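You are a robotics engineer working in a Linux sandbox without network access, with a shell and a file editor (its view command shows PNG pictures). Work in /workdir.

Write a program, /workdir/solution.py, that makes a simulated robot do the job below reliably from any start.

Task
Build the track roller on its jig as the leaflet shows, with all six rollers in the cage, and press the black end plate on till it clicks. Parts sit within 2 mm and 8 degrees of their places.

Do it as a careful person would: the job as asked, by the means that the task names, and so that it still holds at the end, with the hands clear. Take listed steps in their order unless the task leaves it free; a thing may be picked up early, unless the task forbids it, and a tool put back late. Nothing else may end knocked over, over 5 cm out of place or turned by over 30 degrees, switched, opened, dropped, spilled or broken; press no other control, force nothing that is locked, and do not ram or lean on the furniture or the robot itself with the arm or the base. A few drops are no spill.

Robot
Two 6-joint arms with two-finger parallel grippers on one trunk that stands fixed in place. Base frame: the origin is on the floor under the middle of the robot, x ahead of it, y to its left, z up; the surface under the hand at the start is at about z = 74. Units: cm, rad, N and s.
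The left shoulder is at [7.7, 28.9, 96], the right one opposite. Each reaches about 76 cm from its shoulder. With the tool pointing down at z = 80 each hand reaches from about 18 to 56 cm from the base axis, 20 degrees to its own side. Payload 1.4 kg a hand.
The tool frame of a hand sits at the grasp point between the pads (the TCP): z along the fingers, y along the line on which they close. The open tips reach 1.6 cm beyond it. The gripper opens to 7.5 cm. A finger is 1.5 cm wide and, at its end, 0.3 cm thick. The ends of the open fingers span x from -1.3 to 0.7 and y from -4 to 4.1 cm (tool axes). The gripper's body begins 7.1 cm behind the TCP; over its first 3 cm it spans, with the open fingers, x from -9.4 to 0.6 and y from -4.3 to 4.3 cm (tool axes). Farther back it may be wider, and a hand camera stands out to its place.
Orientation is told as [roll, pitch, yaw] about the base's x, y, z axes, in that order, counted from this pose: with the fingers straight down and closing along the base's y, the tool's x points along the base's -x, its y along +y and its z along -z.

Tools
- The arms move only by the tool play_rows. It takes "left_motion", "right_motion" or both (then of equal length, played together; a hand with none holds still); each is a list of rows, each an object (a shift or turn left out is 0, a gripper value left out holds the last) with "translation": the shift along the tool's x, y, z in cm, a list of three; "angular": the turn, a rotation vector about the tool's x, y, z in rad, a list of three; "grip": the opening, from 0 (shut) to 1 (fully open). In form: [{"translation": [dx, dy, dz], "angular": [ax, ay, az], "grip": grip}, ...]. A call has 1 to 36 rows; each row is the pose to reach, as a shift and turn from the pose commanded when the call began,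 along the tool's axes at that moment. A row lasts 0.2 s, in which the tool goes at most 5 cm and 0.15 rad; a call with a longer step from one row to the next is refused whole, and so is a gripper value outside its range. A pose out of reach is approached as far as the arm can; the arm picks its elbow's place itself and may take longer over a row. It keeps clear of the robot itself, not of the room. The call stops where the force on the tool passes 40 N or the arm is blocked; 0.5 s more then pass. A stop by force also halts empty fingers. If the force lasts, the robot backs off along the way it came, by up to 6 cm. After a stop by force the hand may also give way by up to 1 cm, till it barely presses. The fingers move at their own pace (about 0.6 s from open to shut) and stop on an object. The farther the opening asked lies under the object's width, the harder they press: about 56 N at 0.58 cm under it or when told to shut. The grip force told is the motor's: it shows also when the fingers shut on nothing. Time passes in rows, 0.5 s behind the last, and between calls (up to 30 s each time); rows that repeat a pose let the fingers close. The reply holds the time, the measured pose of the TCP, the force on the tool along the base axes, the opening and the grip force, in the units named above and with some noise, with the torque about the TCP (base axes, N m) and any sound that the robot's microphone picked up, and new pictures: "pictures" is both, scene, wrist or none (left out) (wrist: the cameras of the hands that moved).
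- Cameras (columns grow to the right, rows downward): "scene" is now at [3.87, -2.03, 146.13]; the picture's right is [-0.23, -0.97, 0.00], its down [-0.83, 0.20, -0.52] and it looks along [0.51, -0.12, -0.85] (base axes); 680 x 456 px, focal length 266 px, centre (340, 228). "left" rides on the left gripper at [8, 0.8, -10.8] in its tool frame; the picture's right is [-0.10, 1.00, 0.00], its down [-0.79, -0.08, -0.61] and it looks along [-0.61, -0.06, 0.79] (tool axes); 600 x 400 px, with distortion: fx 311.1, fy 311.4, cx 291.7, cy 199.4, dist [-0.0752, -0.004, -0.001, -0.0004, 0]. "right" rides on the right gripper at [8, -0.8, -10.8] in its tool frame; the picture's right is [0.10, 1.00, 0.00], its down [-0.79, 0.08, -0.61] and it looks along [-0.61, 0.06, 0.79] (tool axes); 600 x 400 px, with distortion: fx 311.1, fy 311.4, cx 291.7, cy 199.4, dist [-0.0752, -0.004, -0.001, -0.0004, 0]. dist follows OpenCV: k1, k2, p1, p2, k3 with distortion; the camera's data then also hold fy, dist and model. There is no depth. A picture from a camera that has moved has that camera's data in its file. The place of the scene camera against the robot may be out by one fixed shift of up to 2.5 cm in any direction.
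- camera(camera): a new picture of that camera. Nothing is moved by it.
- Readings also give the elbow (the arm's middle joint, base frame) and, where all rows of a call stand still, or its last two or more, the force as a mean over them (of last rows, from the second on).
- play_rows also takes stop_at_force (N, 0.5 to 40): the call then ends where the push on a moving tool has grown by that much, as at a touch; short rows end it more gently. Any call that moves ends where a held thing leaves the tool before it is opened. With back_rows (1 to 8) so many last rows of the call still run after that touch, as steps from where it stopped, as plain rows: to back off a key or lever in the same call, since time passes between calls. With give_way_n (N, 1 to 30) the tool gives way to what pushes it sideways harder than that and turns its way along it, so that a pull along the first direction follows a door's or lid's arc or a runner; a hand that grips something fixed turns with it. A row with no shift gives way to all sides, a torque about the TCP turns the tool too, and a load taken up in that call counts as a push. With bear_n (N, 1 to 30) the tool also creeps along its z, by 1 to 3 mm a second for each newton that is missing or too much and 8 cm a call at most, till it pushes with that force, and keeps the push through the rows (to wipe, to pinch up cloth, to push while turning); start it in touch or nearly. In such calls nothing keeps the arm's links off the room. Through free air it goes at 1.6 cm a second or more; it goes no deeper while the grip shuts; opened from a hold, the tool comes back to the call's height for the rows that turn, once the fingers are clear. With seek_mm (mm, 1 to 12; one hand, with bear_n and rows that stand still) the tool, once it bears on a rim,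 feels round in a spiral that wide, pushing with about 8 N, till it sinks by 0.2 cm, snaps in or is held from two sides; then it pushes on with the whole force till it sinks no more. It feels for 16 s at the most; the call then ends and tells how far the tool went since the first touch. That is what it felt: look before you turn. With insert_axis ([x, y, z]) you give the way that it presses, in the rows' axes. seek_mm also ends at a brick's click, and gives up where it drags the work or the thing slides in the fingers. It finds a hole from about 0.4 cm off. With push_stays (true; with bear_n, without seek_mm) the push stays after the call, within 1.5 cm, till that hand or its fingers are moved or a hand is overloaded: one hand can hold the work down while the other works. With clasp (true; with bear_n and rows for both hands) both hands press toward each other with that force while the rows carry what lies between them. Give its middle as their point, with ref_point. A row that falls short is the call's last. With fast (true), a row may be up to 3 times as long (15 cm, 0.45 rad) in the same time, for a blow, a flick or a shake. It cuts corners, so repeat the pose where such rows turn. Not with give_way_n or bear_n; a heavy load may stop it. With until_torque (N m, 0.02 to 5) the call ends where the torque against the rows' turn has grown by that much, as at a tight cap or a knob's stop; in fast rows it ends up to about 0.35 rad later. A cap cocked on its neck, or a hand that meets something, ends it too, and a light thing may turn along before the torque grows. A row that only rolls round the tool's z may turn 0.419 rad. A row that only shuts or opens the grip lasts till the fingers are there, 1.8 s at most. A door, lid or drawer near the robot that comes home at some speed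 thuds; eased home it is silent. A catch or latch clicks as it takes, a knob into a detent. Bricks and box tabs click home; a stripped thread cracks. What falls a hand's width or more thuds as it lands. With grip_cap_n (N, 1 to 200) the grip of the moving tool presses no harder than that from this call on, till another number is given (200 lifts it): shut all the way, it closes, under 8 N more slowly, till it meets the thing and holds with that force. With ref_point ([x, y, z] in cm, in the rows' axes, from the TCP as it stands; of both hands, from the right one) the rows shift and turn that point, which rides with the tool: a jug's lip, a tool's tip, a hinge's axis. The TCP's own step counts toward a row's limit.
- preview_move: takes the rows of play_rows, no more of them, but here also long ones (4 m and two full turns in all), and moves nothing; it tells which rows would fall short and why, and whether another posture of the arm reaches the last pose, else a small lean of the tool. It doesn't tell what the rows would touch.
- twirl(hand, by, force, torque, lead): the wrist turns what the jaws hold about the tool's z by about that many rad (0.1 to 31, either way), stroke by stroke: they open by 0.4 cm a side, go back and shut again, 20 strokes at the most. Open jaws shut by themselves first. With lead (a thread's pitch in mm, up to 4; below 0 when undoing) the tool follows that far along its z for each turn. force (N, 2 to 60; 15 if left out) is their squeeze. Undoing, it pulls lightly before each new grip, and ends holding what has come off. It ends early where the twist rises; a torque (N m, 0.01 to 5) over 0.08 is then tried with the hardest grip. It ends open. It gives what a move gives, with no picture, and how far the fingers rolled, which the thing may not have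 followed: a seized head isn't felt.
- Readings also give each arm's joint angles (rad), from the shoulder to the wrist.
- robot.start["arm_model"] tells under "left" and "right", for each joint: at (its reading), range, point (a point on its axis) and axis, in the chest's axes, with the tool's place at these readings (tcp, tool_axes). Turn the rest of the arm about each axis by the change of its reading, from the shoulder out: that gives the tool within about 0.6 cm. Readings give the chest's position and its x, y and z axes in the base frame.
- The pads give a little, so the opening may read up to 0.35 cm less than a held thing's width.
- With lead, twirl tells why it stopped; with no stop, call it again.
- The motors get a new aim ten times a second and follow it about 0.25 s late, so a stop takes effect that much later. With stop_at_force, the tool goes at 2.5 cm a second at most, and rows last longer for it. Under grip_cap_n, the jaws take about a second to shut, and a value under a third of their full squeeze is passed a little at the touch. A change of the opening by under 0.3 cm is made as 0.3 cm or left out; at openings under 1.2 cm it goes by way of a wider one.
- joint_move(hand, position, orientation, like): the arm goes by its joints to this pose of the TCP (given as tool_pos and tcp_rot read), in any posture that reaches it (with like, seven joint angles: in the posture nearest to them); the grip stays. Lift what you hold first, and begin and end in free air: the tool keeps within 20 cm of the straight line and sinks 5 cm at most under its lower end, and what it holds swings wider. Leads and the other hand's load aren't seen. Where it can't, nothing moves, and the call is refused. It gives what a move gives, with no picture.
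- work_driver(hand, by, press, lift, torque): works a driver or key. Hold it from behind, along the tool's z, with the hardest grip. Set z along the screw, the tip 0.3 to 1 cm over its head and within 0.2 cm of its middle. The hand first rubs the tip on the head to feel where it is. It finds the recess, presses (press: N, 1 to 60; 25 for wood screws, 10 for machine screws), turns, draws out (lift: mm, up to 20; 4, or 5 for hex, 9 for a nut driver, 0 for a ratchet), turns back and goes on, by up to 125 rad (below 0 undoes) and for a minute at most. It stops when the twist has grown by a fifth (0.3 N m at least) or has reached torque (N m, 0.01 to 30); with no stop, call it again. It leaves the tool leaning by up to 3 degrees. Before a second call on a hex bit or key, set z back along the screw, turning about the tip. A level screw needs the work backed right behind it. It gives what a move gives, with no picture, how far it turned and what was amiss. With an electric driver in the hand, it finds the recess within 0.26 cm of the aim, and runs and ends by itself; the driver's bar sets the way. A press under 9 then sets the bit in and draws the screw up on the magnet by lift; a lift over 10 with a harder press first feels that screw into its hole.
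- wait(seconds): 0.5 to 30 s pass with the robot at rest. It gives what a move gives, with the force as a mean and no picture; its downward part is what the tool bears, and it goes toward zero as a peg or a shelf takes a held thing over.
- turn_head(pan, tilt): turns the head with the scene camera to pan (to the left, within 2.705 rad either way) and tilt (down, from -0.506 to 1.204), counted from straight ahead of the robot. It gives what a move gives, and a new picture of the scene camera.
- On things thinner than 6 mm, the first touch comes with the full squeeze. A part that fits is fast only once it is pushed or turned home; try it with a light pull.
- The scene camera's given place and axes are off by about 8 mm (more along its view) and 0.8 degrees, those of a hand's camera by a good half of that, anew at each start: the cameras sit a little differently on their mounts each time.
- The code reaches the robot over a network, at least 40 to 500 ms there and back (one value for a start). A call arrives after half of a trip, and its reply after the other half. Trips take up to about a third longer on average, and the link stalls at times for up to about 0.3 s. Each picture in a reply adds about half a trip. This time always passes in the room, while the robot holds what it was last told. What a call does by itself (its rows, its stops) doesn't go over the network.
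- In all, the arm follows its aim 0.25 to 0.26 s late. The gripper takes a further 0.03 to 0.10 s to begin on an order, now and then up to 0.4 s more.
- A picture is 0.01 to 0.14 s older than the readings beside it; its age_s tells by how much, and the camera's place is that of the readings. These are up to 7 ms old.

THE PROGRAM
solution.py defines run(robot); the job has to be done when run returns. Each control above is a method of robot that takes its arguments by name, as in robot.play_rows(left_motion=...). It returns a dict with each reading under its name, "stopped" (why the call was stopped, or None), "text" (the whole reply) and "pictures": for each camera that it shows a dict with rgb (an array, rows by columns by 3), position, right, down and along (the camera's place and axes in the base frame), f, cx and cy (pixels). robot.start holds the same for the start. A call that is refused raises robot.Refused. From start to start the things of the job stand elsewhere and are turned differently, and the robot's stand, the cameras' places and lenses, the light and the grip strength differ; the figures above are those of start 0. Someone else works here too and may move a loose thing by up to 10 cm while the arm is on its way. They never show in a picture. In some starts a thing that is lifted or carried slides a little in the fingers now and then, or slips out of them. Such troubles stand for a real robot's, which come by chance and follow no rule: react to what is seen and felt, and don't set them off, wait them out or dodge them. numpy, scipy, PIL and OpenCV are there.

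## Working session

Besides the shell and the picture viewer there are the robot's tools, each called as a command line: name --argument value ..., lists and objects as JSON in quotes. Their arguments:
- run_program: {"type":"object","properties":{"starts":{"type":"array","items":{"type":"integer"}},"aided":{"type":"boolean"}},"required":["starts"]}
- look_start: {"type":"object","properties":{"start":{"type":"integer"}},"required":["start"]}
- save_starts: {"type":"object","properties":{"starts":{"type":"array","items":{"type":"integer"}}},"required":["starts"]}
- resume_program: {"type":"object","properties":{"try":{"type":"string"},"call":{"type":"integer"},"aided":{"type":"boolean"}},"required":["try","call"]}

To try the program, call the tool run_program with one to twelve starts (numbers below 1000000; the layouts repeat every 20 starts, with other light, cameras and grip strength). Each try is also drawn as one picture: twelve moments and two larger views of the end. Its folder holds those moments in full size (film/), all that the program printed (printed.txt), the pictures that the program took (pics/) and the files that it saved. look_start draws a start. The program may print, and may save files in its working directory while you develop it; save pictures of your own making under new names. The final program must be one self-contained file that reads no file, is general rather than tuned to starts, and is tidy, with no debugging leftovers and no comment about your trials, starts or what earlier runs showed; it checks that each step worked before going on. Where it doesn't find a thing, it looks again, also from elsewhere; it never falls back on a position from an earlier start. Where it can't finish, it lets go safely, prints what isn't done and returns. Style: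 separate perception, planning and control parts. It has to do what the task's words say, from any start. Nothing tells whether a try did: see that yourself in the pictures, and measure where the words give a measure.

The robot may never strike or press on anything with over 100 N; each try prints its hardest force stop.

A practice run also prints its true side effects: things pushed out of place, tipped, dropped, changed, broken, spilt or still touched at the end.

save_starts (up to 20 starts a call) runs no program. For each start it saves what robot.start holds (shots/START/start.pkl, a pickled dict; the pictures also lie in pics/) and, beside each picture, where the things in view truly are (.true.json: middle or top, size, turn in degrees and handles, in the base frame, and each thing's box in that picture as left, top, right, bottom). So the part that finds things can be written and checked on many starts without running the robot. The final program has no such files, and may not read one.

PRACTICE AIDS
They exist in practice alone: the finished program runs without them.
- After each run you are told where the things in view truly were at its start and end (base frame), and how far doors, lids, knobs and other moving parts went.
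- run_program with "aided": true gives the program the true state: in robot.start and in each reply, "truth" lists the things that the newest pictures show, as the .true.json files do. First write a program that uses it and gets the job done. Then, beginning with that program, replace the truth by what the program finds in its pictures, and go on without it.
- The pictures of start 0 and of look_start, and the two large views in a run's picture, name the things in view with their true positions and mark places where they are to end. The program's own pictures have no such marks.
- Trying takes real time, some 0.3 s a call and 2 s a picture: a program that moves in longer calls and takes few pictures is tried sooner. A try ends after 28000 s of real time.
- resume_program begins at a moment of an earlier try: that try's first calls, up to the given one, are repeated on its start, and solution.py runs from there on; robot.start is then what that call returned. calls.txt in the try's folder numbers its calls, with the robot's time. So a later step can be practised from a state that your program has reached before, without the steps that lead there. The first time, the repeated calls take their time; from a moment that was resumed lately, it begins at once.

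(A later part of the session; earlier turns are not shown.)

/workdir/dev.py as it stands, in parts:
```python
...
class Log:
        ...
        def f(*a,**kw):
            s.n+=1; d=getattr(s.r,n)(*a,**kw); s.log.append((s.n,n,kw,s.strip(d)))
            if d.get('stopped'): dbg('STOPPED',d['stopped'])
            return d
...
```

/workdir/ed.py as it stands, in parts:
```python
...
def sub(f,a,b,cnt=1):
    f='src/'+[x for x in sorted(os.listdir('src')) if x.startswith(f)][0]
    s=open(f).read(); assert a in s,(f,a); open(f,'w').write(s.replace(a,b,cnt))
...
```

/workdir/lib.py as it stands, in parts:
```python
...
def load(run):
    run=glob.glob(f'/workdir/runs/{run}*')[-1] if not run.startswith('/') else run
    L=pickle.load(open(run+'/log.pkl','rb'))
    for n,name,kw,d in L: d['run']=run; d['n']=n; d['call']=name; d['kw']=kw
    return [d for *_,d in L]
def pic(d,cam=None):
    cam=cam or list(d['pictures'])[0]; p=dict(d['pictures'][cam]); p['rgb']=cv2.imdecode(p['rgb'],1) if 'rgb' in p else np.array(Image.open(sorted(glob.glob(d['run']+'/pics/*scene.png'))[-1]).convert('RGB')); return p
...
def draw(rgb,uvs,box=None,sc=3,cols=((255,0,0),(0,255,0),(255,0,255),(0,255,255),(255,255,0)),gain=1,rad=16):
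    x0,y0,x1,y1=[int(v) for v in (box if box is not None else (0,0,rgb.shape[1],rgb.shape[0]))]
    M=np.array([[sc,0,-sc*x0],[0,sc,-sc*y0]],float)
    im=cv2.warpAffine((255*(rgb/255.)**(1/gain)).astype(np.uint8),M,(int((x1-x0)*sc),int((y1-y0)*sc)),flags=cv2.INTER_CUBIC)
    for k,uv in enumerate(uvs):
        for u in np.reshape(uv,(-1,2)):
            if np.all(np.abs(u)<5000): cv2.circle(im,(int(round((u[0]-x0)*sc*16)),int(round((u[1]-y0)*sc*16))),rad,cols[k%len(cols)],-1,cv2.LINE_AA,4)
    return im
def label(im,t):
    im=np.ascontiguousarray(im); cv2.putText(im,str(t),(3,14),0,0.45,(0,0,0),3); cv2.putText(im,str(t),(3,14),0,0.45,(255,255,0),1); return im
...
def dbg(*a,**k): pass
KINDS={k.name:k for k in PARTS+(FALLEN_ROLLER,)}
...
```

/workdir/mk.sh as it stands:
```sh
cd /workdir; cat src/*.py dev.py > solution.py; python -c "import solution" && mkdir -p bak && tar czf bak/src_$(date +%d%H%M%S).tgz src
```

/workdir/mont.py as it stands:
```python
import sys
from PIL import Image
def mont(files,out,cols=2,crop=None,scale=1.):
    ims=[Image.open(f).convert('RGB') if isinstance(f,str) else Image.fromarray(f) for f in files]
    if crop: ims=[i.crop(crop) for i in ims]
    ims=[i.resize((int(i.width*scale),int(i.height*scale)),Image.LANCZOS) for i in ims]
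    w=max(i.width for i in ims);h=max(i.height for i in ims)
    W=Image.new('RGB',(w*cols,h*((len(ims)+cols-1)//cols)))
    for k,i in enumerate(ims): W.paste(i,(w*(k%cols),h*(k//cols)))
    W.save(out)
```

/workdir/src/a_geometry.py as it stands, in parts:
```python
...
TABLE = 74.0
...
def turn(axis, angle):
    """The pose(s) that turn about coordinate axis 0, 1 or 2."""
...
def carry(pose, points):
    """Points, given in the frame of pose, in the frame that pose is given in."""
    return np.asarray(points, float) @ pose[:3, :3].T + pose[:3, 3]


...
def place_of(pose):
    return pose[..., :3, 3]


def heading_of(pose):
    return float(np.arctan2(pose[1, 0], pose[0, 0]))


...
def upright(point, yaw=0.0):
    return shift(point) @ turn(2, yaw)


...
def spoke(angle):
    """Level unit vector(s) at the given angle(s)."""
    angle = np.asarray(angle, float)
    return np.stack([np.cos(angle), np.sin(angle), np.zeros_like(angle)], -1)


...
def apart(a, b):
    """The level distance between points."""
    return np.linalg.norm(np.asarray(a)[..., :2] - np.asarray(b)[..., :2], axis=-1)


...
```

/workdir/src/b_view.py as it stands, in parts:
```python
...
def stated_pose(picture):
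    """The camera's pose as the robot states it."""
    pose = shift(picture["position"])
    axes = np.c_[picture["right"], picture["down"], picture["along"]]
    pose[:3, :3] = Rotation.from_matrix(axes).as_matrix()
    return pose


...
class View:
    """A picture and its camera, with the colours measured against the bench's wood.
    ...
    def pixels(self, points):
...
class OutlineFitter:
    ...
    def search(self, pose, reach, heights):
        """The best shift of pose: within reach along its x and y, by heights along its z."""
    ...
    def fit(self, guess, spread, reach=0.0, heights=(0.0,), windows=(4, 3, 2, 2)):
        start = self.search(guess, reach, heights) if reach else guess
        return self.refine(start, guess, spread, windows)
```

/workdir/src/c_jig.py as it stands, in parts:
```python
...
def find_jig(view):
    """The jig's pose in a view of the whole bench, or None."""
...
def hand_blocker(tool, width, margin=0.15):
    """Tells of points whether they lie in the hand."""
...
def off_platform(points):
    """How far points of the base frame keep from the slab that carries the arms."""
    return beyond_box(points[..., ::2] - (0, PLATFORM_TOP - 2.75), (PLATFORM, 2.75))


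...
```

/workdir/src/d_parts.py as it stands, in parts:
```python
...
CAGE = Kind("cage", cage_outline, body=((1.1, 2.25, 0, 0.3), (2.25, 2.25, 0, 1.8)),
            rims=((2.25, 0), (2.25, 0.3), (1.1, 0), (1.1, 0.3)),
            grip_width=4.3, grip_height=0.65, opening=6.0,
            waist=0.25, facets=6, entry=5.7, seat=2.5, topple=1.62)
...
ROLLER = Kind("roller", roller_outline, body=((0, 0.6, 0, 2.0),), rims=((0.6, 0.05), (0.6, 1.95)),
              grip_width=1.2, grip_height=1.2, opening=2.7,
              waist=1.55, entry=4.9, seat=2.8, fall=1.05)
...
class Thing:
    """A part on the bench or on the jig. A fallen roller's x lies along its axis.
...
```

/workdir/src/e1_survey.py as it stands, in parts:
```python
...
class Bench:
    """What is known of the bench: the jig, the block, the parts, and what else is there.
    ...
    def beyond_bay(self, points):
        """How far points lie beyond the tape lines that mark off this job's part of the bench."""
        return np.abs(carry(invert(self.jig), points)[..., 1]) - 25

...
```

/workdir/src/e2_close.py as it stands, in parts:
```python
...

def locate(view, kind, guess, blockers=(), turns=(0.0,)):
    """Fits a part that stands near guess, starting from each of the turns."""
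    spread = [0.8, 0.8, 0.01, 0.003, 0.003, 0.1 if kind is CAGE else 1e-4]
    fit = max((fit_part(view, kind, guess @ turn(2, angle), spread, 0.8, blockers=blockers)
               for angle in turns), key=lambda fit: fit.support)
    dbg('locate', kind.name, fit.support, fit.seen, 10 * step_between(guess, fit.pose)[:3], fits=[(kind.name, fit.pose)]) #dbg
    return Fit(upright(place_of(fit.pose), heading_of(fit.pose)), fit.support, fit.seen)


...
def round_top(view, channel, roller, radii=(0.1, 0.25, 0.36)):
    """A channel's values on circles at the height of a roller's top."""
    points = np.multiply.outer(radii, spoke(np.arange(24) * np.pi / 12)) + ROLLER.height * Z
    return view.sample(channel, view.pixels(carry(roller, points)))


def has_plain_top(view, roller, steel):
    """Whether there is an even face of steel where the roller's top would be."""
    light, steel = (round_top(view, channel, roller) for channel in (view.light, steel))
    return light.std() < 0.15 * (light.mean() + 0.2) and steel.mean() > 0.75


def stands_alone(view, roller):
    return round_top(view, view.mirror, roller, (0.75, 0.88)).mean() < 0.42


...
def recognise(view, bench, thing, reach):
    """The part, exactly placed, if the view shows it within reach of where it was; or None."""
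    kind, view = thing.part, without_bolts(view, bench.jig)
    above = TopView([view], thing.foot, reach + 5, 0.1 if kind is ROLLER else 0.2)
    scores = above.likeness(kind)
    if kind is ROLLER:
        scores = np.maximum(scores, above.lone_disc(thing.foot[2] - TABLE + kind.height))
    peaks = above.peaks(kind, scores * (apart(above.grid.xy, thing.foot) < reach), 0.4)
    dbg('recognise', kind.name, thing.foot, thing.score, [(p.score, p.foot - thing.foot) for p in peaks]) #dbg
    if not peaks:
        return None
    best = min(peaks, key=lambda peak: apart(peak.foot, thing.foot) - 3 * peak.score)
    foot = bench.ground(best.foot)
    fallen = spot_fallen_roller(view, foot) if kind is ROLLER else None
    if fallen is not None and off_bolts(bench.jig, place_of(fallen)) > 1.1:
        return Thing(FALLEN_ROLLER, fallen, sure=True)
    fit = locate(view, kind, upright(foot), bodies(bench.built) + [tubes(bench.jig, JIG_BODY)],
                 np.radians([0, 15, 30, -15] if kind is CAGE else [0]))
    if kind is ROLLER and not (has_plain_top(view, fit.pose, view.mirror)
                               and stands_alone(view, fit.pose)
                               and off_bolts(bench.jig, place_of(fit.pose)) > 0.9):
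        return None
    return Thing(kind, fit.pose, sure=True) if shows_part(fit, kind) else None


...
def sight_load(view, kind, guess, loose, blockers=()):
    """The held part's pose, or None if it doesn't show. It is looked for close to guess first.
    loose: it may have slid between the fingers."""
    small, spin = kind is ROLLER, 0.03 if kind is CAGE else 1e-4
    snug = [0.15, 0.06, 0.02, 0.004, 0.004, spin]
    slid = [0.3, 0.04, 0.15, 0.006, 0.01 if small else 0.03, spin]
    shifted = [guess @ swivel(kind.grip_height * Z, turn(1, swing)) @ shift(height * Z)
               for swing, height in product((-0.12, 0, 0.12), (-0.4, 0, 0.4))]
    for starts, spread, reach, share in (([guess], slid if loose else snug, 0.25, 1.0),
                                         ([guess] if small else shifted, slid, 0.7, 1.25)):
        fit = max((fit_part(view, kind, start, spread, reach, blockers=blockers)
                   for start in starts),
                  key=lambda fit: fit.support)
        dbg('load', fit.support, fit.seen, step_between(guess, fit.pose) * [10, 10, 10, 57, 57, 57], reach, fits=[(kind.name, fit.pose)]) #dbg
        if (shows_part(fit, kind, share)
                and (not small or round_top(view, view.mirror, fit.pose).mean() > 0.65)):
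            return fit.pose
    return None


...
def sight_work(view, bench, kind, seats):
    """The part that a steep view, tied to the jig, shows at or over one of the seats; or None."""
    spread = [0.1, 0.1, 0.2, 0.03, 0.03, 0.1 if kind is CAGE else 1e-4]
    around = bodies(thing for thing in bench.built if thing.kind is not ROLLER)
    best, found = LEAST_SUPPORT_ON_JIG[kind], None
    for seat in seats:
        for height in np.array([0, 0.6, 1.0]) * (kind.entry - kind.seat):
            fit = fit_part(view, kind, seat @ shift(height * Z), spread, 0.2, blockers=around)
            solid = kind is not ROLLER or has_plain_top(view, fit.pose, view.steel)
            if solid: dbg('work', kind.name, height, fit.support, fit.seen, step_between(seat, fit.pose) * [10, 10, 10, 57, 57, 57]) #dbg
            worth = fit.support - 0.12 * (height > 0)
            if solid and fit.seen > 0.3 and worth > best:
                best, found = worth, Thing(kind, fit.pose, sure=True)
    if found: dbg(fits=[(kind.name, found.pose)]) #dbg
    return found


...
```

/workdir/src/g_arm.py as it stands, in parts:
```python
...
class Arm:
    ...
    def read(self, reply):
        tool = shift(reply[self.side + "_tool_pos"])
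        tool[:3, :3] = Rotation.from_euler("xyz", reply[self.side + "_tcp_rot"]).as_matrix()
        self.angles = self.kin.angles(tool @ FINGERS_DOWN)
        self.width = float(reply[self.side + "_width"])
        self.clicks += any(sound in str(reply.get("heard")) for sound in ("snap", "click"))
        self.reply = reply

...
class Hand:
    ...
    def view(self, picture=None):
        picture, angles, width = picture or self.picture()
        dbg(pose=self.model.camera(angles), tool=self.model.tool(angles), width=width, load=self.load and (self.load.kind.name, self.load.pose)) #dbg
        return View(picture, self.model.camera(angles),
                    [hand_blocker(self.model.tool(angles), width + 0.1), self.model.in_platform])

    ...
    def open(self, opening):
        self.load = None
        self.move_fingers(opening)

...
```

```bash
cd /workdir; cat src/d_parts.py
```

```text
# ======================================================================================
# Perception: the parts
# ======================================================================================

# A part's frame lies in the middle of its underside, with z along its axis. The cage's
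# x points at a pocket.


def either_way(make_edge):
    """An edge whose background is unknown: it may show in brightness or in hue."""
    return np.vstack([make_edge(LIGHT, 0), make_edge(COOL, 0)])


def race_outline(eye):
    return np.vstack([either_way(lambda *look: ring_edge(eye, 2.585, 0.48, "all", *look, 60)),
                      ring_edge(eye, 2.59, 0.02, "near", LIGHT, 0, 40),
                      ring_edge(eye, 0.49, 3.65, "all", LIGHT, 1, 40)])


PRONGS = turn(2, (np.arange(6) + 0.5) * np.pi / 3)
PRONG_WAIST = np.array([(2.15, 0.38, 1.45), (2.15, -0.38, 1.45), (1.25, 0, 1.45)])
PRONG_TIP = np.array([(2.1, 0.25, 1.8), (2.1, -0.25, 1.8), (1.42, 0, 1.8)])


def cage_outline(eye):
    edges = [ring_edge(eye, 1.1, 0.3, "near", COOL, -1, 36),
             ring_edge(eye, 1.1, 0, "far", COOL, -1, 36),
             ring_edge(eye, 2.24, 0, "near", COOL, 1), ring_edge(eye, 2.24, 0.28, "far", COOL, 1)]
    for waist, tip in zip(carried(PRONGS, PRONG_WAIST), carried(PRONGS, PRONG_TIP)):
        for k in range(3):
            out = np.cross(Z, tip[k] - tip[k - 1])
            edges += [line_edge(tip[k - 1], tip[k], out, LIGHT, 0, 2),
                      line_edge(waist[k] - 1.1 * Z, waist[k],
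                                np.cross(Z, eye - waist[k]), LIGHT, 0, 3)]
            if k != 1:
                edges.append(line_edge(waist[k - 1], waist[k], out, LIGHT, 0, 2))
    return np.vstack(edges)


def prong_tips_outline(_eye):
    """What shows of the cage inside the tyre."""
    return np.vstack([line_edge(tip[2], tip[k], tip[k] - tip[1 - k], LIGHT, 0, 4)
                      for tip in carried(PRONGS, PRONG_TIP) for k in (0, 1)])


def tyre_outline(eye):
    return np.vstack([either_way(lambda *look: ring_edge(eye, 2.89, 2.32, "all", *look, 60)),
                      either_way(lambda *look: ring_edge(eye, 2.34, 2.29, "all", *look, 48))])


def end_plate_outline(eye):
    return np.vstack([ring_edge(eye, 1.5, 0.8, "all", LIGHT, 1),
                      ring_edge(eye, 1.7, 0.8, "all", LIGHT, -1),
                      ring_edge(eye, 2.58, 0.78, "far", LIGHT, 0),
                      ring_edge(eye, 2.58, 0.02, "near", LIGHT, 0)])


def roller_outline(eye):
    """The bevel round the top. At a slant, its near side shows as a bright band."""
    if np.hypot(*eye[:2]) < 0.3 * eye[2]:
        return either_way(lambda *look: ring_edge(eye, 0.59, 1.9, "all", *look, 24))
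    return np.vstack([either_way(lambda *look: ring_edge(eye, 0.6, 1.9, "far", *look, 24)),
                      ring_edge(eye, 0.6, 1.9, "near", LIGHT, -1, 24),
                      ring_edge(eye, 0.5, 2.0, "near", LIGHT, 0, 24)])


@dataclass(frozen=True)
class Kind:
    """A kind of part: its shape, how it is held, and how high it sits on the jig.

    body: its tubes (inner and outer radius, foot, top). rims: the circles (radius, height)
    that show as edges. grip_height: of the fingertips over its underside. waist: where on
    its axis it is gripped when it lies askew. facets: in how many equal steps round it the
    fingers may take hold (0 for anywhere). entry: the height at which its underside may
    first meet the work on the jig. fall: from how high it is let go there. topple: the lean
    at which it comes to rest if it is knocked over.
    """

    name: str
    outline: object
    body: tuple
    grip_width: float
    grip_height: float
    opening: float
    rims: tuple = ()
    waist: float = 0.0
    facets: int = 0
    entry: float = 0.0
    seat: float = 0.0
    fall: float = -0.1
    topple: float = np.inf

    @property
    def radius(self):
        return max(tube[1] for tube in self.body)

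    @property
    def height(self):
        return max(tube[3] for tube in self.body)

    @property
    def core(self):
        """The body, a little shrunk, so that it doesn't hide its own edges."""
        return tuple((inner + 0.1 * (inner > 0), outer - 0.1, foot + 0.08, top - 0.08)
                     for inner, outer, foot, top in self.body)

    @property
    def bulk(self):
        """Tubes that are mostly filled with the part's stuff."""
        return ((1.2, 2.15, 0, 1.4),) if self.outline is cage_outline else self.core

    @property
    def corners(self):
        return [(outer, z) for _, outer, foot, top in self.body for z in (foot, top)]

    @property
    def skin(self):
        """Points on the part's rims and in its walls."""
        walls = [((inner + outer) / 2, (foot + top) / 2) for inner, outer, foot, top in self.body]
        return np.vstack([radius * spoke(np.arange(12) * np.pi / 6) + z * Z
                          for radius, z in self.corners + walls])

    def contour(self, eye):
        """An outline that holds from every side."""
        return np.vstack([ring_edge(eye, radius, z, "all", LIGHT, 0, int(60 * radius))
                          for radius, z in self.rims]
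                         + [wall_edges(eye, outer, foot, top, LIGHT, 0, int(10 * (top - foot)))
                            for _, outer, foot, top in self.body])


RACE = Kind("inner race", race_outline, body=((0, 2.6, 0, 0.5), (0, 1.0, 0, 2.9), (0, 0.8, 0, 3.7)),
            rims=((2.6, 0), (2.6, 0.5), (1.0, 0.5), (1.0, 2.9), (0.8, 3.7), (0.49, 3.7), (0.49, 0)),
            grip_width=2.0, grip_height=1.3, opening=4.4,
            waist=0.25, entry=3.9, seat=2.0, topple=2.08)
CAGE = Kind("cage", cage_outline, body=((1.1, 2.25, 0, 0.3), (2.25, 2.25, 0, 1.8)),
            rims=((2.25, 0), (2.25, 0.3), (1.1, 0), (1.1, 0.3)),
            grip_width=4.3, grip_height=0.65, opening=6.0,
            waist=0.25, facets=6, entry=5.7, seat=2.5, topple=1.62)
TYRE = Kind("tyre", tyre_outline, body=((2.33, 2.95, 0, 2.35),),
            rims=((2.93, 0), (2.93, 2.35), (2.33, 0), (2.33, 2.35)),
            grip_width=5.9, grip_height=0.9, opening=7.5,
            waist=1.3, entry=4.5, seat=2.5, topple=np.pi / 2)
ROLLER = Kind("roller", roller_outline, body=((0, 0.6, 0, 2.0),), rims=((0.6, 0.05), (0.6, 1.95)),
              grip_width=1.2, grip_height=1.2, opening=2.7,
              waist=1.55, entry=4.9, seat=2.8, fall=1.05)
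FALLEN_ROLLER = Kind("fallen roller", None, body=((0, 1.1, 0, 1.2),),
                     grip_width=1.2, grip_height=0.2, opening=2.7, facets=2)
END_PLATE = Kind("end plate", end_plate_outline, body=((0.85, 2.6, 0, 0.8),),
                 rims=((2.6, 0), (2.6, 0.8), (0.85, 0), (0.85, 0.8), (1.5, 0.8), (1.7, 0.8)),
                 grip_width=5.2, grip_height=0.15, opening=6.9, waist=0.4, entry=5.7, seat=4.9)
PARTS = (RACE, CAGE, TYRE, ROLLER, END_PLATE)
PITCH_RADIUS = 1.66


@dataclass(eq=False)
class Thing:
    """A part on the bench or on the jig. A fallen roller's x lies along its axis.

    score: how much it looks like such a part. sure: it has been seen from close by.
    """

    kind: Kind
    pose: np.ndarray
    score: float = 1.0
    sure: bool = False

    @property
    def foot(self):
        return place_of(self.pose)

    @property
    def middle(self):
        return carry(self.pose, self.kind.height / 2 * Z)

    @property
    def askew(self):
        return lean_of(self.pose) > 0.15

    @property
    def part(self):
        """The kind of part it is, however it lies."""
        return ROLLER if self.kind is FALLEN_ROLLER else self.kind

    @property
    def as_part(self):
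        """The thing as a part of that kind, with z along its axis."""
        if self.kind is not FALLEN_ROLLER:
            return self
        end = self.pose @ shift([-ROLLER.height / 2, 0, ROLLER.radius])
        return Thing(ROLLER, end @ turn(1, np.pi / 2))

    @property
    def claim(self):
        """Its claim to its spot. Bits of the larger parts may look like rollers."""
        return 2.0 if self.sure else min(self.score, 0.62 if self.part is ROLLER else 1.0)
```

```bash
cd /workdir; cat > t80.py <<'E'
from lib import *
import re
out=[]
for run in sorted(glob.glob('/workdir/runs/03[3-9]_*')+glob.glob('/workdir/runs/04*')):
    try: lines=open(run+'/dbg.txt').read().splitlines()
    except OSError: continue
    takes=[(int(l.split()[0]),np.array(re.search(r'\[([^\]]*)\]',l).group(1).split(),float)) for l in lines if ' TAKE roller' in l]
    ev=[int(l.split()[0]) for l,m in zip(lines,lines[1:]) if ' recognise roller' in l and ' locate roller' in m]
    if not ev: continue
    try: L=load(run)
    except Exception as e: continue
    for n in ev:
        d=L[n]; fits=[f for f in d.get('fits',[]) if f[0]=='roller']
        if not fits or 'pose' not in d or not d['pictures']: continue
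        pose=fits[-1][1]; p=pic(d); v=View(p,d['pose'])
        real=any(k>=n and apart(f,place_of(pose))<1.0 for k,f in takes)
        l=round_top(v,v.light,pose); s=round_top(v,v.mirror,pose)
        u=v.pixels(carry(pose,2*Z)); box=(u[0]-20,u[1]-20,u[0]+20,u[1]+20)
        out.append(dict(run=run[-14:],n=n,real=real,l=l,s=s,rnd=round_top(v,v.mirror,pose,(0.75,0.88)).mean(),foot=place_of(pose),im=draw(p['rgb'],[v.pixels(carry(pose,0.36*spoke(np.arange(8)*np.pi/4)+2*Z))],box,3,gain=1.3)))
pickle.dump(out,open('rec.pkl','wb')); print(len(out),sum(o['real'] for o in out))
E
time python t80.py
cat > t81.py <<'E'
from lib import *
O=pickle.load(open('rec.pkl','rb')); ims=[]
for o in O:
    l=o['l']; plain=l.std()<0.15*(l.mean()+0.2); ok=plain and o['s'].mean()>0.75 and o['rnd']<0.42
    if (o['real'] and not ok) or (not o['real'] and o['s'].mean()>0.75 and o['rnd']<0.42):
        print(len(ims),o['run'],o['n'],o['real'],ok,o['foot'].round(1),'l %.2f sd %.3f mad %.3f in %.3f s %.2f rnd %.2f'%(l.mean(),l.std(),np.median(np.abs(l-np.median(l))),l[:2].std(),o['s'].mean(),o['rnd']))
        ims.append(label(o['im'],'%d %s'%(len(ims),'R' if o['real'] else '')))
mont(ims,'a.png',10)
E
python t81.py
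```

```text
617 521
0 s/033_start424 847 False False [ 36.4 -35.5  74. ] l 0.23 sd 0.141 mad 0.037 in 0.054 s 0.79 rnd 0.12
1 s/033_start424 966 False False [ 36.3 -40.1  74. ] l 0.20 sd 0.108 mad 0.027 in 0.030 s 0.85 rnd 0.13
2 s/033_start424 1160 False False [44. 49. 74.] l 0.47 sd 0.117 mad 0.054 in 0.114 s 0.75 rnd 0.29
3 s/033_start424 1339 False False [ 38.4 -41.2  74. ] l 0.57 sd 0.573 mad 0.043 in 0.405 s 0.92 rnd 0.42
4 s/033_start424 1397 False True [42.7 78.4 74. ] l 0.93 sd 0.146 mad 0.144 in 0.142 s 0.94 rnd 0.30
5 s/033_start424 1408 False True [43.  76.4 74. ] l 1.96 sd 0.142 mad 0.027 in 0.048 s 0.95 rnd 0.08
6 s/033_start424 1413 False True [43.2 76.5 74. ] l 1.61 sd 0.087 mad 0.019 in 0.029 s 0.85 rnd 0.03
7 s/034_start424 227 False True [ 33.  -27.4  74. ] l 0.82 sd 0.028 mad 0.019 in 0.025 s 1.00 rnd 0.00
8 s/034_start424 247 False True [ 47.  -20.6  74. ] l 0.90 sd 0.043 mad 0.034 in 0.036 s 1.00 rnd 0.00
9 s/034_start435 81 False False [ 45.9 -20.5  74. ] l 0.83 sd 0.604 mad 0.247 in 0.572 s 0.96 rnd 0.42
10 s/034_start435 122 False False [ 46.  -24.7  74. ] l 0.59 sd 0.514 mad 0.032 in 0.356 s 0.95 rnd 0.38
11 s/034_start435 143 False False [ 50.1 -24.7  74. ] l 1.09 sd 0.608 mad 0.585 in 0.603 s 0.99 rnd 0.35
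12 s/034_start435 230 False True [ 33.3 -11.2  74. ] l 0.54 sd 0.019 mad 0.008 in 0.016 s 1.00 rnd 0.00
13 s/034_start439 101 False False [ 33.9 -32.7  74. ] l 0.67 sd 0.611 mad 0.028 in 0.586 s 0.99 rnd 0.41
14 s/034_start439 223 False True [ 33.5 -26.6  74. ] l 0.61 sd 0.009 mad 0.005 in 0.008 s 1.00 rnd 0.00
15 s/034_start439 243 False True [ 29.  -24.6  74. ] l 0.63 sd 0.010 mad 0.007 in 0.009 s 1.00 rnd 0.00
16 s/034_start446 80 False True [ 23.2 -35.2  74. ] l 0.72 sd 0.018 mad 0.013 in 0.014 s 1.00 rnd 0.00
17 s/034_start446 120 False False [ 39.1 -38.4  74. ] l 0.97 sd 0.596 mad 0.479 in 0.595 s 1.00 rnd 0.40
18 s/034_start446 161 False False [ 39.9 -42.1  74. ] l 1.10 sd 0.534 mad 0.589 in 0.525 s 1.00 rnd 0.41
19 s/034_start446 224 False True [ 41.2 -32.2  74. ] l 0.81 sd 0.035 mad 0.024 in 0.027 s 1.00 rnd 0.00
20 s/034_start446 246 False True [41.3  5.  74. ] l 1.39 sd 0.055 mad 0.036 in 0.046 s 1.00 rnd 0.00
21 s/034_start446 267 False True [ 40.3 -22.8  74. ] l 1.12 sd 0.040 mad 0.021 in 0.029 s 1.00 rnd 0.00
22 /039_start1401 1056 False False [44.4  2.1 74.8] l 0.75 sd 0.158 mad 0.078 in 0.138 s 0.89 rnd 0.33
23 /039_start1410 91 True False [39.5  5.2 74.8] l 0.58 sd 0.023 mad 0.013 in 0.017 s 1.00 rnd 0.44
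24 /042_start1457 426 False False [72. -9. 74.] l 0.79 sd 0.529 mad 0.376 in 0.443 s 0.98 rnd 0.40
25 /047_start1864 390 False False [ 16.5 -14.9  74. ] l 0.30 sd 0.088 mad 0.067 in 0.077 s 1.00 rnd 0.04
26 /047_start1864 424 False False [ 39.2 -37.3  74. ] l 0.85 sd 0.545 mad 0.385 in 0.516 s 1.00 rnd 0.42
27 /047_start1864 579 False False [ 16.8 -14.6  74. ] l 0.14 sd 0.113 mad 0.010 in 0.027 s 0.97 rnd 0.01
28 /047_start1864 587 False False [ 33.9 -41.3  74. ] l 0.36 sd 0.302 mad 0.016 in 0.112 s 0.84 rnd 0.40
real	0m23.743s
user	0m19.288s
sys	0m2.432s
```

View /workdir/a.png

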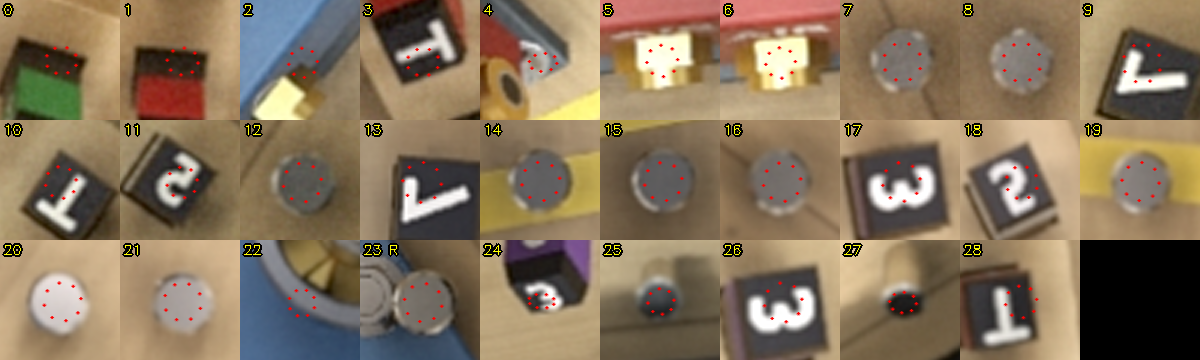

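```bash
cd /workdir; cat > t82.py <<'E'
from lib import *
import re
O={(o['run'],o['n']):o for o in pickle.load(open('rec.pkl','rb'))}; D=[]
for run in sorted(glob.glob('/workdir/runs/03[3-9]_*')+glob.glob('/workdir/runs/04*')):
    try: lines=open(run+'/dbg.txt').read().splitlines()
    except OSError: continue
    for l,m in zip(lines,lines[1:]):
        if ' recognise roller' in l and ' locate roller' in m:
            o=O.get((run[-14:],int(l.split()[0])))
            if o and o['real']:
                s=np.array(re.search(r'\[([^\]]*)\]',m).group(1).split(),float); D.append(np.hypot(*s[:2]))
                if D[-1]>2.5 or o['foot'][0]<21: print(run[-14:],m,o['foot'].round(1),'l %.2f sd %.3f'%(o['l'].mean(),o['l'].std()))
print(np.percentile(D,[50,90,99,100]))
E
python t82.py
```

```text
s/033_start424 390 locate roller 0.68 1.00 [-0.4 -0.3 0.0] [ 17.3 -14.2  74. ] l 0.18 sd 0.030
s/035_start424 362 locate roller 0.65 1.00 [-0.4 -0.2 -0.0] [ 17.3 -14.2  74. ] l 0.20 sd 0.047
s/035_start466 275 locate roller 0.79 1.00 [1.2 0.1 -0.0] [ 20.1 -21.1  74. ] l 0.70 sd 0.020
s/035_start468 165 locate roller 0.73 1.00 [0.8 0.3 -0.0] [20.2 -4.7 74. ] l 0.77 sd 0.038
/037_start1246 265 locate roller 0.68 1.00 [1.2 0.3 -0.0] [ 20.8 -23.3  74. ] l 0.61 sd 0.030
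/038_start1312 70 locate roller 0.59 1.00 [2.5 0.6 -0.0] [35.5 11.9 74.8] l 0.76 sd 0.030
/042_start1446 295 locate roller 0.57 1.00 [-0.4 -0.3 -0.0] [ 20.1 -20.2  74. ] l 0.79 sd 0.029
/044_start1446 289 locate roller 0.70 1.00 [-0.3 0.1 0.0] [ 20.1 -20.2  74. ] l 0.84 sd 0.031
/045_start1446 288 locate roller 0.71 1.00 [-0.4 -0.1 0.0] [ 20.1 -20.2  74. ] l 0.83 sd 0.032
[0.632 1.217 2.014 2.571]
```

```bash
cd /workdir; cat ed.py; python - <<'E'
from ed import *
sub('e2','''def locate(view, kind, guess, blockers=(), turns=(0.0,)):
    """Fits a part that stands near guess, starting from each of the turns."""''','''def locate(view, kind, guess, blockers=(), reach=0.8, turns=(0.0,)):
    """Fits a part that stands within reach of guess, starting from each of the turns."""''')
sub('e2','spread, 0.8, blockers=blockers)','spread, reach, blockers=blockers)')
sub('e2','''def has_plain_top(view, roller, steel):
    """Whether there is an even face of steel where the roller's top would be."""
    light, steel = (round_top(view, channel, roller) for channel in (view.light, steel))
    return light.std() < 0.15 * (light.mean() + 0.2) and steel.mean() > 0.75


def stands_alone(view, roller):
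    return round_top(view, view.mirror, roller, (0.75, 0.88)).mean() < 0.42
''','''def has_plain_top(view, roller):
    """Whether there is an even face of steel where the roller's top would be."""
    light, steel = (round_top(view, channel, roller) for channel in (view.light, view.steel))
    return light.std() < 0.15 * (light.mean() + 0.2) and steel.mean() > 0.75


def is_lone_roller(view, roller):
    """Whether an even disc of steel stands there by itself. It may mirror something black."""
    light, mirror = (round_top(view, channel, roller) for channel in (view.light, view.mirror))
    return (light.std() < 0.15 * max(light.mean() + 0.2, 0.9) and mirror.mean() > 0.75
            and round_top(view, view.mirror, roller, (0.75, 0.88)).mean() < 0.42)
''')
sub('e2','''                 np.radians([0, 15, 30, -15] if kind is CAGE else [0]))
    if kind is ROLLER and not (has_plain_top(view, fit.pose, view.mirror)
                               and stands_alone(view, fit.pose)
''','''                 0.35 if kind is ROLLER else 0.8,
                 np.radians([0, 15, 30, -15] if kind is CAGE else [0]))
    if kind is ROLLER and not (is_lone_roller(view, fit.pose)
''')
sub('e2','has_plain_top(view, fit.pose, view.steel)','has_plain_top(view, fit.pose)')
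E
grep -n 'locate(\|has_plain_top\|stands_alone' src/*.py | cut -c1-140
cat > t83.py <<'E'
from lib import *
L=load('047')
for c in pickle.load(open('cap.pkl','rb')):
    d=L[c['n']]
    if not d['pictures']: continue
    B=Bench.__new__(Bench); B.jig=c['jig']; B.block=c['block']; B.built=[Thing(KINDS[k],p,sure=True) for k,p in c['built']]
    v=View(pic(d),c['pose'],[hand_blocker(c['tool'],c['width']+.1),lambda p:off_platform(p-c['origin'])<0.2])
    r=recognise(v,B,Thing(ROLLER,upright(c['foot'])),2.0)
    if r or c['res']: print(c['n'],c['foot'],c['res'] and c['res'][1][:3,3],r and r.foot)
E
python t83.py; sh mk.sh
```

```text
import os; os.chdir('/workdir')
def sub(f,a,b,cnt=1):
    f='src/'+[x for x in sorted(os.listdir('src')) if x.startswith(f)][0]
    s=open(f).read(); assert a in s,(f,a); open(f,'w').write(s.replace(a,b,cnt))
def between(f,a,b,new):
    f='src/'+[x for x in sorted(os.listdir('src')) if x.startswith(f)][0]
    s=open(f).read(); i=s.index(a); j=s.index(b,i) if b else len(s); open(f,'w').write(s[:i]+new+s[j:])
src/e2_close.py:20:def locate(view, kind, guess, blockers=(), reach=0.8, turns=(0.0,)):
src/e2_close.py:39:def has_plain_top(view, roller):
src/e2_close.py:79:    fit = locate(view, kind, upright(foot), bodies(bench.built) + [tubes(bench.jig, JIG_BODY)],
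src/e2_close.py:88:def relocate(view, bench, thing):
src/e2_close.py:100:    fit = locate(view, thing.kind, thing.pose, bodies(bench.built))
src/e2_close.py:177:            solid = kind is not ROLLER or has_plain_top(view, fit.pose)
src/h_job.py:304:            pose = relocate(view, self.bench, thing)
178 [ 32.2 -28.6  74. ] [ 32.134 -28.643  74.   ] [ 32.134 -28.643  74.   ]
222 [ 46.2 -22.2  74. ] [ 46.294 -22.045  74.   ] [ 46.294 -22.045  74.   ]
264 [24.8 -1.  74. ] [24.827 -0.995 74.   ] [24.827 -0.995 74.   ]
308 [ 51.2 -18.4  74. ] [ 51.42  -18.601  74.   ] [ 51.42  -18.601  74.   ]
348 [50.6 -1.6 74. ] [50.68  -1.681 74.   ] [50.68  -1.681 74.   ]
390 [ 16.6 -14.6  74. ] None [ 16.512 -14.935  74.   ]
398 [ 16.6 -15.   74. ] None [ 16.579 -14.969  74.   ]
579 [ 16.6 -14.8  74. ] None [ 16.83  -14.646  74.   ]
583 [ 33.2 -37.2  74. ] None [ 35.202 -37.23   74.   ]
```

```bash
cd /workdir; cat > t84.py <<'E'
from lib import *
import re
out=[]; last={}
_lone=is_lone_roller
import lib
def spy(view,roller):
    last.update(l=round_top(view,view.light,roller),s=round_top(view,view.mirror,roller).mean(),rnd=round_top(view,view.mirror,roller,(0.75,0.88)).mean(),pose=roller); return _lone(view,roller)
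lib.is_lone_roller=spy
for run in sorted(glob.glob('/workdir/runs/03[3-9]_*')+glob.glob('/workdir/runs/04*')):
    try: lines=open(run+'/dbg.txt').read().splitlines()
    except OSError: continue
    num=lambda l:np.array(re.search(r'\[([^\]]*)\]',l).group(1).split(),float)
    takes=[(int(l.split()[0]),num(l)) for l in lines if ' TAKE roller' in l]
    ev=[(int(l.split()[0]),num(l)) for l,m in zip(lines,lines[1:]) if ' recognise roller' in l and ' locate roller' in m]
    if not ev: continue
    try: L=load(run)
    except Exception as e: continue
    d=[d for d in L[1:] if 'scene' in d['pictures']][0]; p=pic(d,'scene'); s=find_jig(View(p,stated_pose(p)))
    if s is None: continue
    s=s@turn(2,np.pi*(s[0,0]<0)); B=Bench.__new__(Bench); B.jig=upright(np.r_[s[:2,3],TABLE],heading_of(s)); B.block=None; B.built=[]
    for n,foot in ev:
        d=L[n]
        if 'pose' not in d or not d['pictures']: continue
        p=pic(d); v=View(p,d['pose'],[hand_blocker(d['tool'],d['width']+.1)]); last.clear()
        r=recognise(v,B,Thing(ROLLER,upright(foot)),2.0)
        if not last: continue
        pose=last['pose']; real=any(k>=n and apart(f,place_of(pose))<1.0 for k,f in takes)
        u=v.pixels(carry(pose,2*Z)); box=(u[0]-20,u[1]-20,u[0]+20,u[1]+20)
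        out.append(dict(last,run=run[-14:],n=n,real=real,ok=r is not None,bay=B.beyond_bay(place_of(pose)),foot=place_of(pose),im=draw(p['rgb'],[v.pixels(carry(pose,0.36*spoke(np.arange(8)*np.pi/4)+2*Z))],box,3,gain=1.3)))
pickle.dump(out,open('rec2.pkl','wb')); print(len(out),sum(o['real'] for o in out))
print('real s',np.percentile([o['s'] for o in out if o['real']],[0,1,5]),'rnd',np.percentile([o['rnd'] for o in out if o['real']],[95,99,100]))
ims=[]
for o in out:
    l=o['l']
    if o['real']!=o['ok']:
        print(len(ims),o['run'],o['n'],o['real'],o['ok'],o['foot'].round(1),'bay %.1f l %.2f sd %.3f s %.2f rnd %.2f'%(o['bay'],l.mean(),l.std(),o['s'],o['rnd']))
        ims.append(label(o['im'],'%d %s'%(len(ims),'R' if o['real'] else '')))
mont(ims,'a.png',10)
E
time python t84.py
```

```text
615 521
real s [0.939 0.98  0.995] rnd [0.075 0.253 0.281]
0 s/033_start424 966 False True [ 36.3 -40.1  74. ] bay 8.4 l 0.20 sd 0.102 s 0.86 rnd 0.13
1 s/033_start424 1017 False True [43.9 51.8 74. ] bay 33.4 l 0.59 sd 0.012 s 1.00 rnd 0.40
2 s/033_start424 1160 False True [44.  48.4 74. ] bay 30.0 l 0.60 sd 0.074 s 1.00 rnd 0.34
3 s/033_start424 1201 False True [43.7 56.4 74. ] bay 38.1 l 0.57 sd 0.017 s 1.00 rnd 0.37
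4 s/033_start424 1397 False True [42.7 78.3 74. ] bay 60.0 l 0.93 sd 0.149 s 0.94 rnd 0.32
5 s/033_start424 1408 False True [43.  76.4 74. ] bay 58.1 l 1.96 sd 0.142 s 0.95 rnd 0.08
6 s/033_start424 1413 False True [43.2 76.5 74. ] bay 58.2 l 1.61 sd 0.087 s 0.85 rnd 0.03
7 s/034_start424 227 False True [ 33.  -27.4  74. ] bay -4.3 l 0.82 sd 0.028 s 1.00 rnd 0.00
8 s/034_start424 247 False True [ 47.  -20.6  74. ] bay -10.9 l 0.90 sd 0.043 s 1.00 rnd 0.00
9 s/034_start435 230 False True [ 33.3 -11.2  74. ] bay -5.0 l 0.54 sd 0.019 s 1.00 rnd 0.00
10 s/034_start439 223 False True [ 33.5 -26.6  74. ] bay -1.6 l 0.61 sd 0.009 s 1.00 rnd 0.00
11 s/034_start439 243 False True [ 29.  -24.6  74. ] bay -3.5 l 0.63 sd 0.010 s 1.00 rnd 0.00
12 s/034_start446 80 False True [ 23.3 -35.2  74. ] bay 0.7 l 0.72 sd 0.017 s 1.00 rnd 0.00
13 s/034_start446 224 False True [ 41.2 -32.2  74. ] bay -2.4 l 0.81 sd 0.035 s 1.00 rnd 0.00
14 s/034_start446 246 False True [41.3  5.  74. ] bay -10.4 l 1.39 sd 0.055 s 1.00 rnd 0.00
15 s/034_start446 267 False True [ 40.3 -22.8  74. ] bay -11.8 l 1.12 sd 0.040 s 1.00 rnd 0.00
16 /047_start1864 390 False True [ 16.5 -14.9  74. ] bay -17.7 l 0.30 sd 0.088 s 1.00 rnd 0.04
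17 /047_start1864 398 False True [ 16.6 -15.   74. ] bay -17.7 l 0.22 sd 0.052 s 0.99 rnd 0.03
18 /047_start1864 579 False True [ 16.8 -14.6  74. ] bay -18.0 l 0.14 sd 0.113 s 0.97 rnd 0.01
19 /047_start1864 583 False True [ 35.2 -37.2  74. ] bay 4.4 l 0.21 sd 0.040 s 0.81 rnd 0.28
real	1m14.145s
user	1m10.504s
sys	0m2.570s
```

View /workdir/a.png

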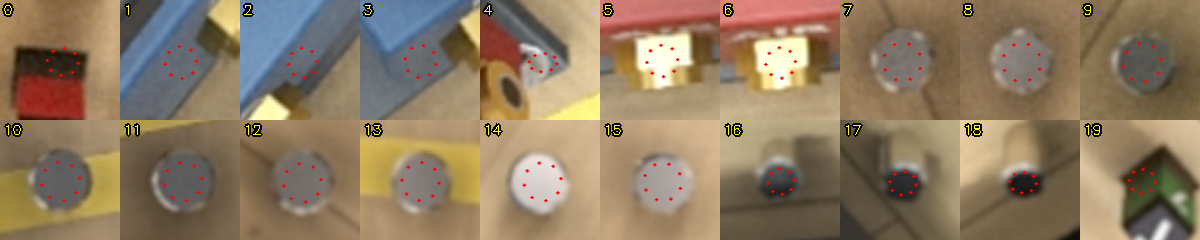

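```bash
cd /workdir; python - <<'E'
from ed import *
sub('e2','0.9) and mirror.mean() > 0.75','0.9) and mirror.mean() > 0.88')
E
sh mk.sh
```

```text
(no output)
```

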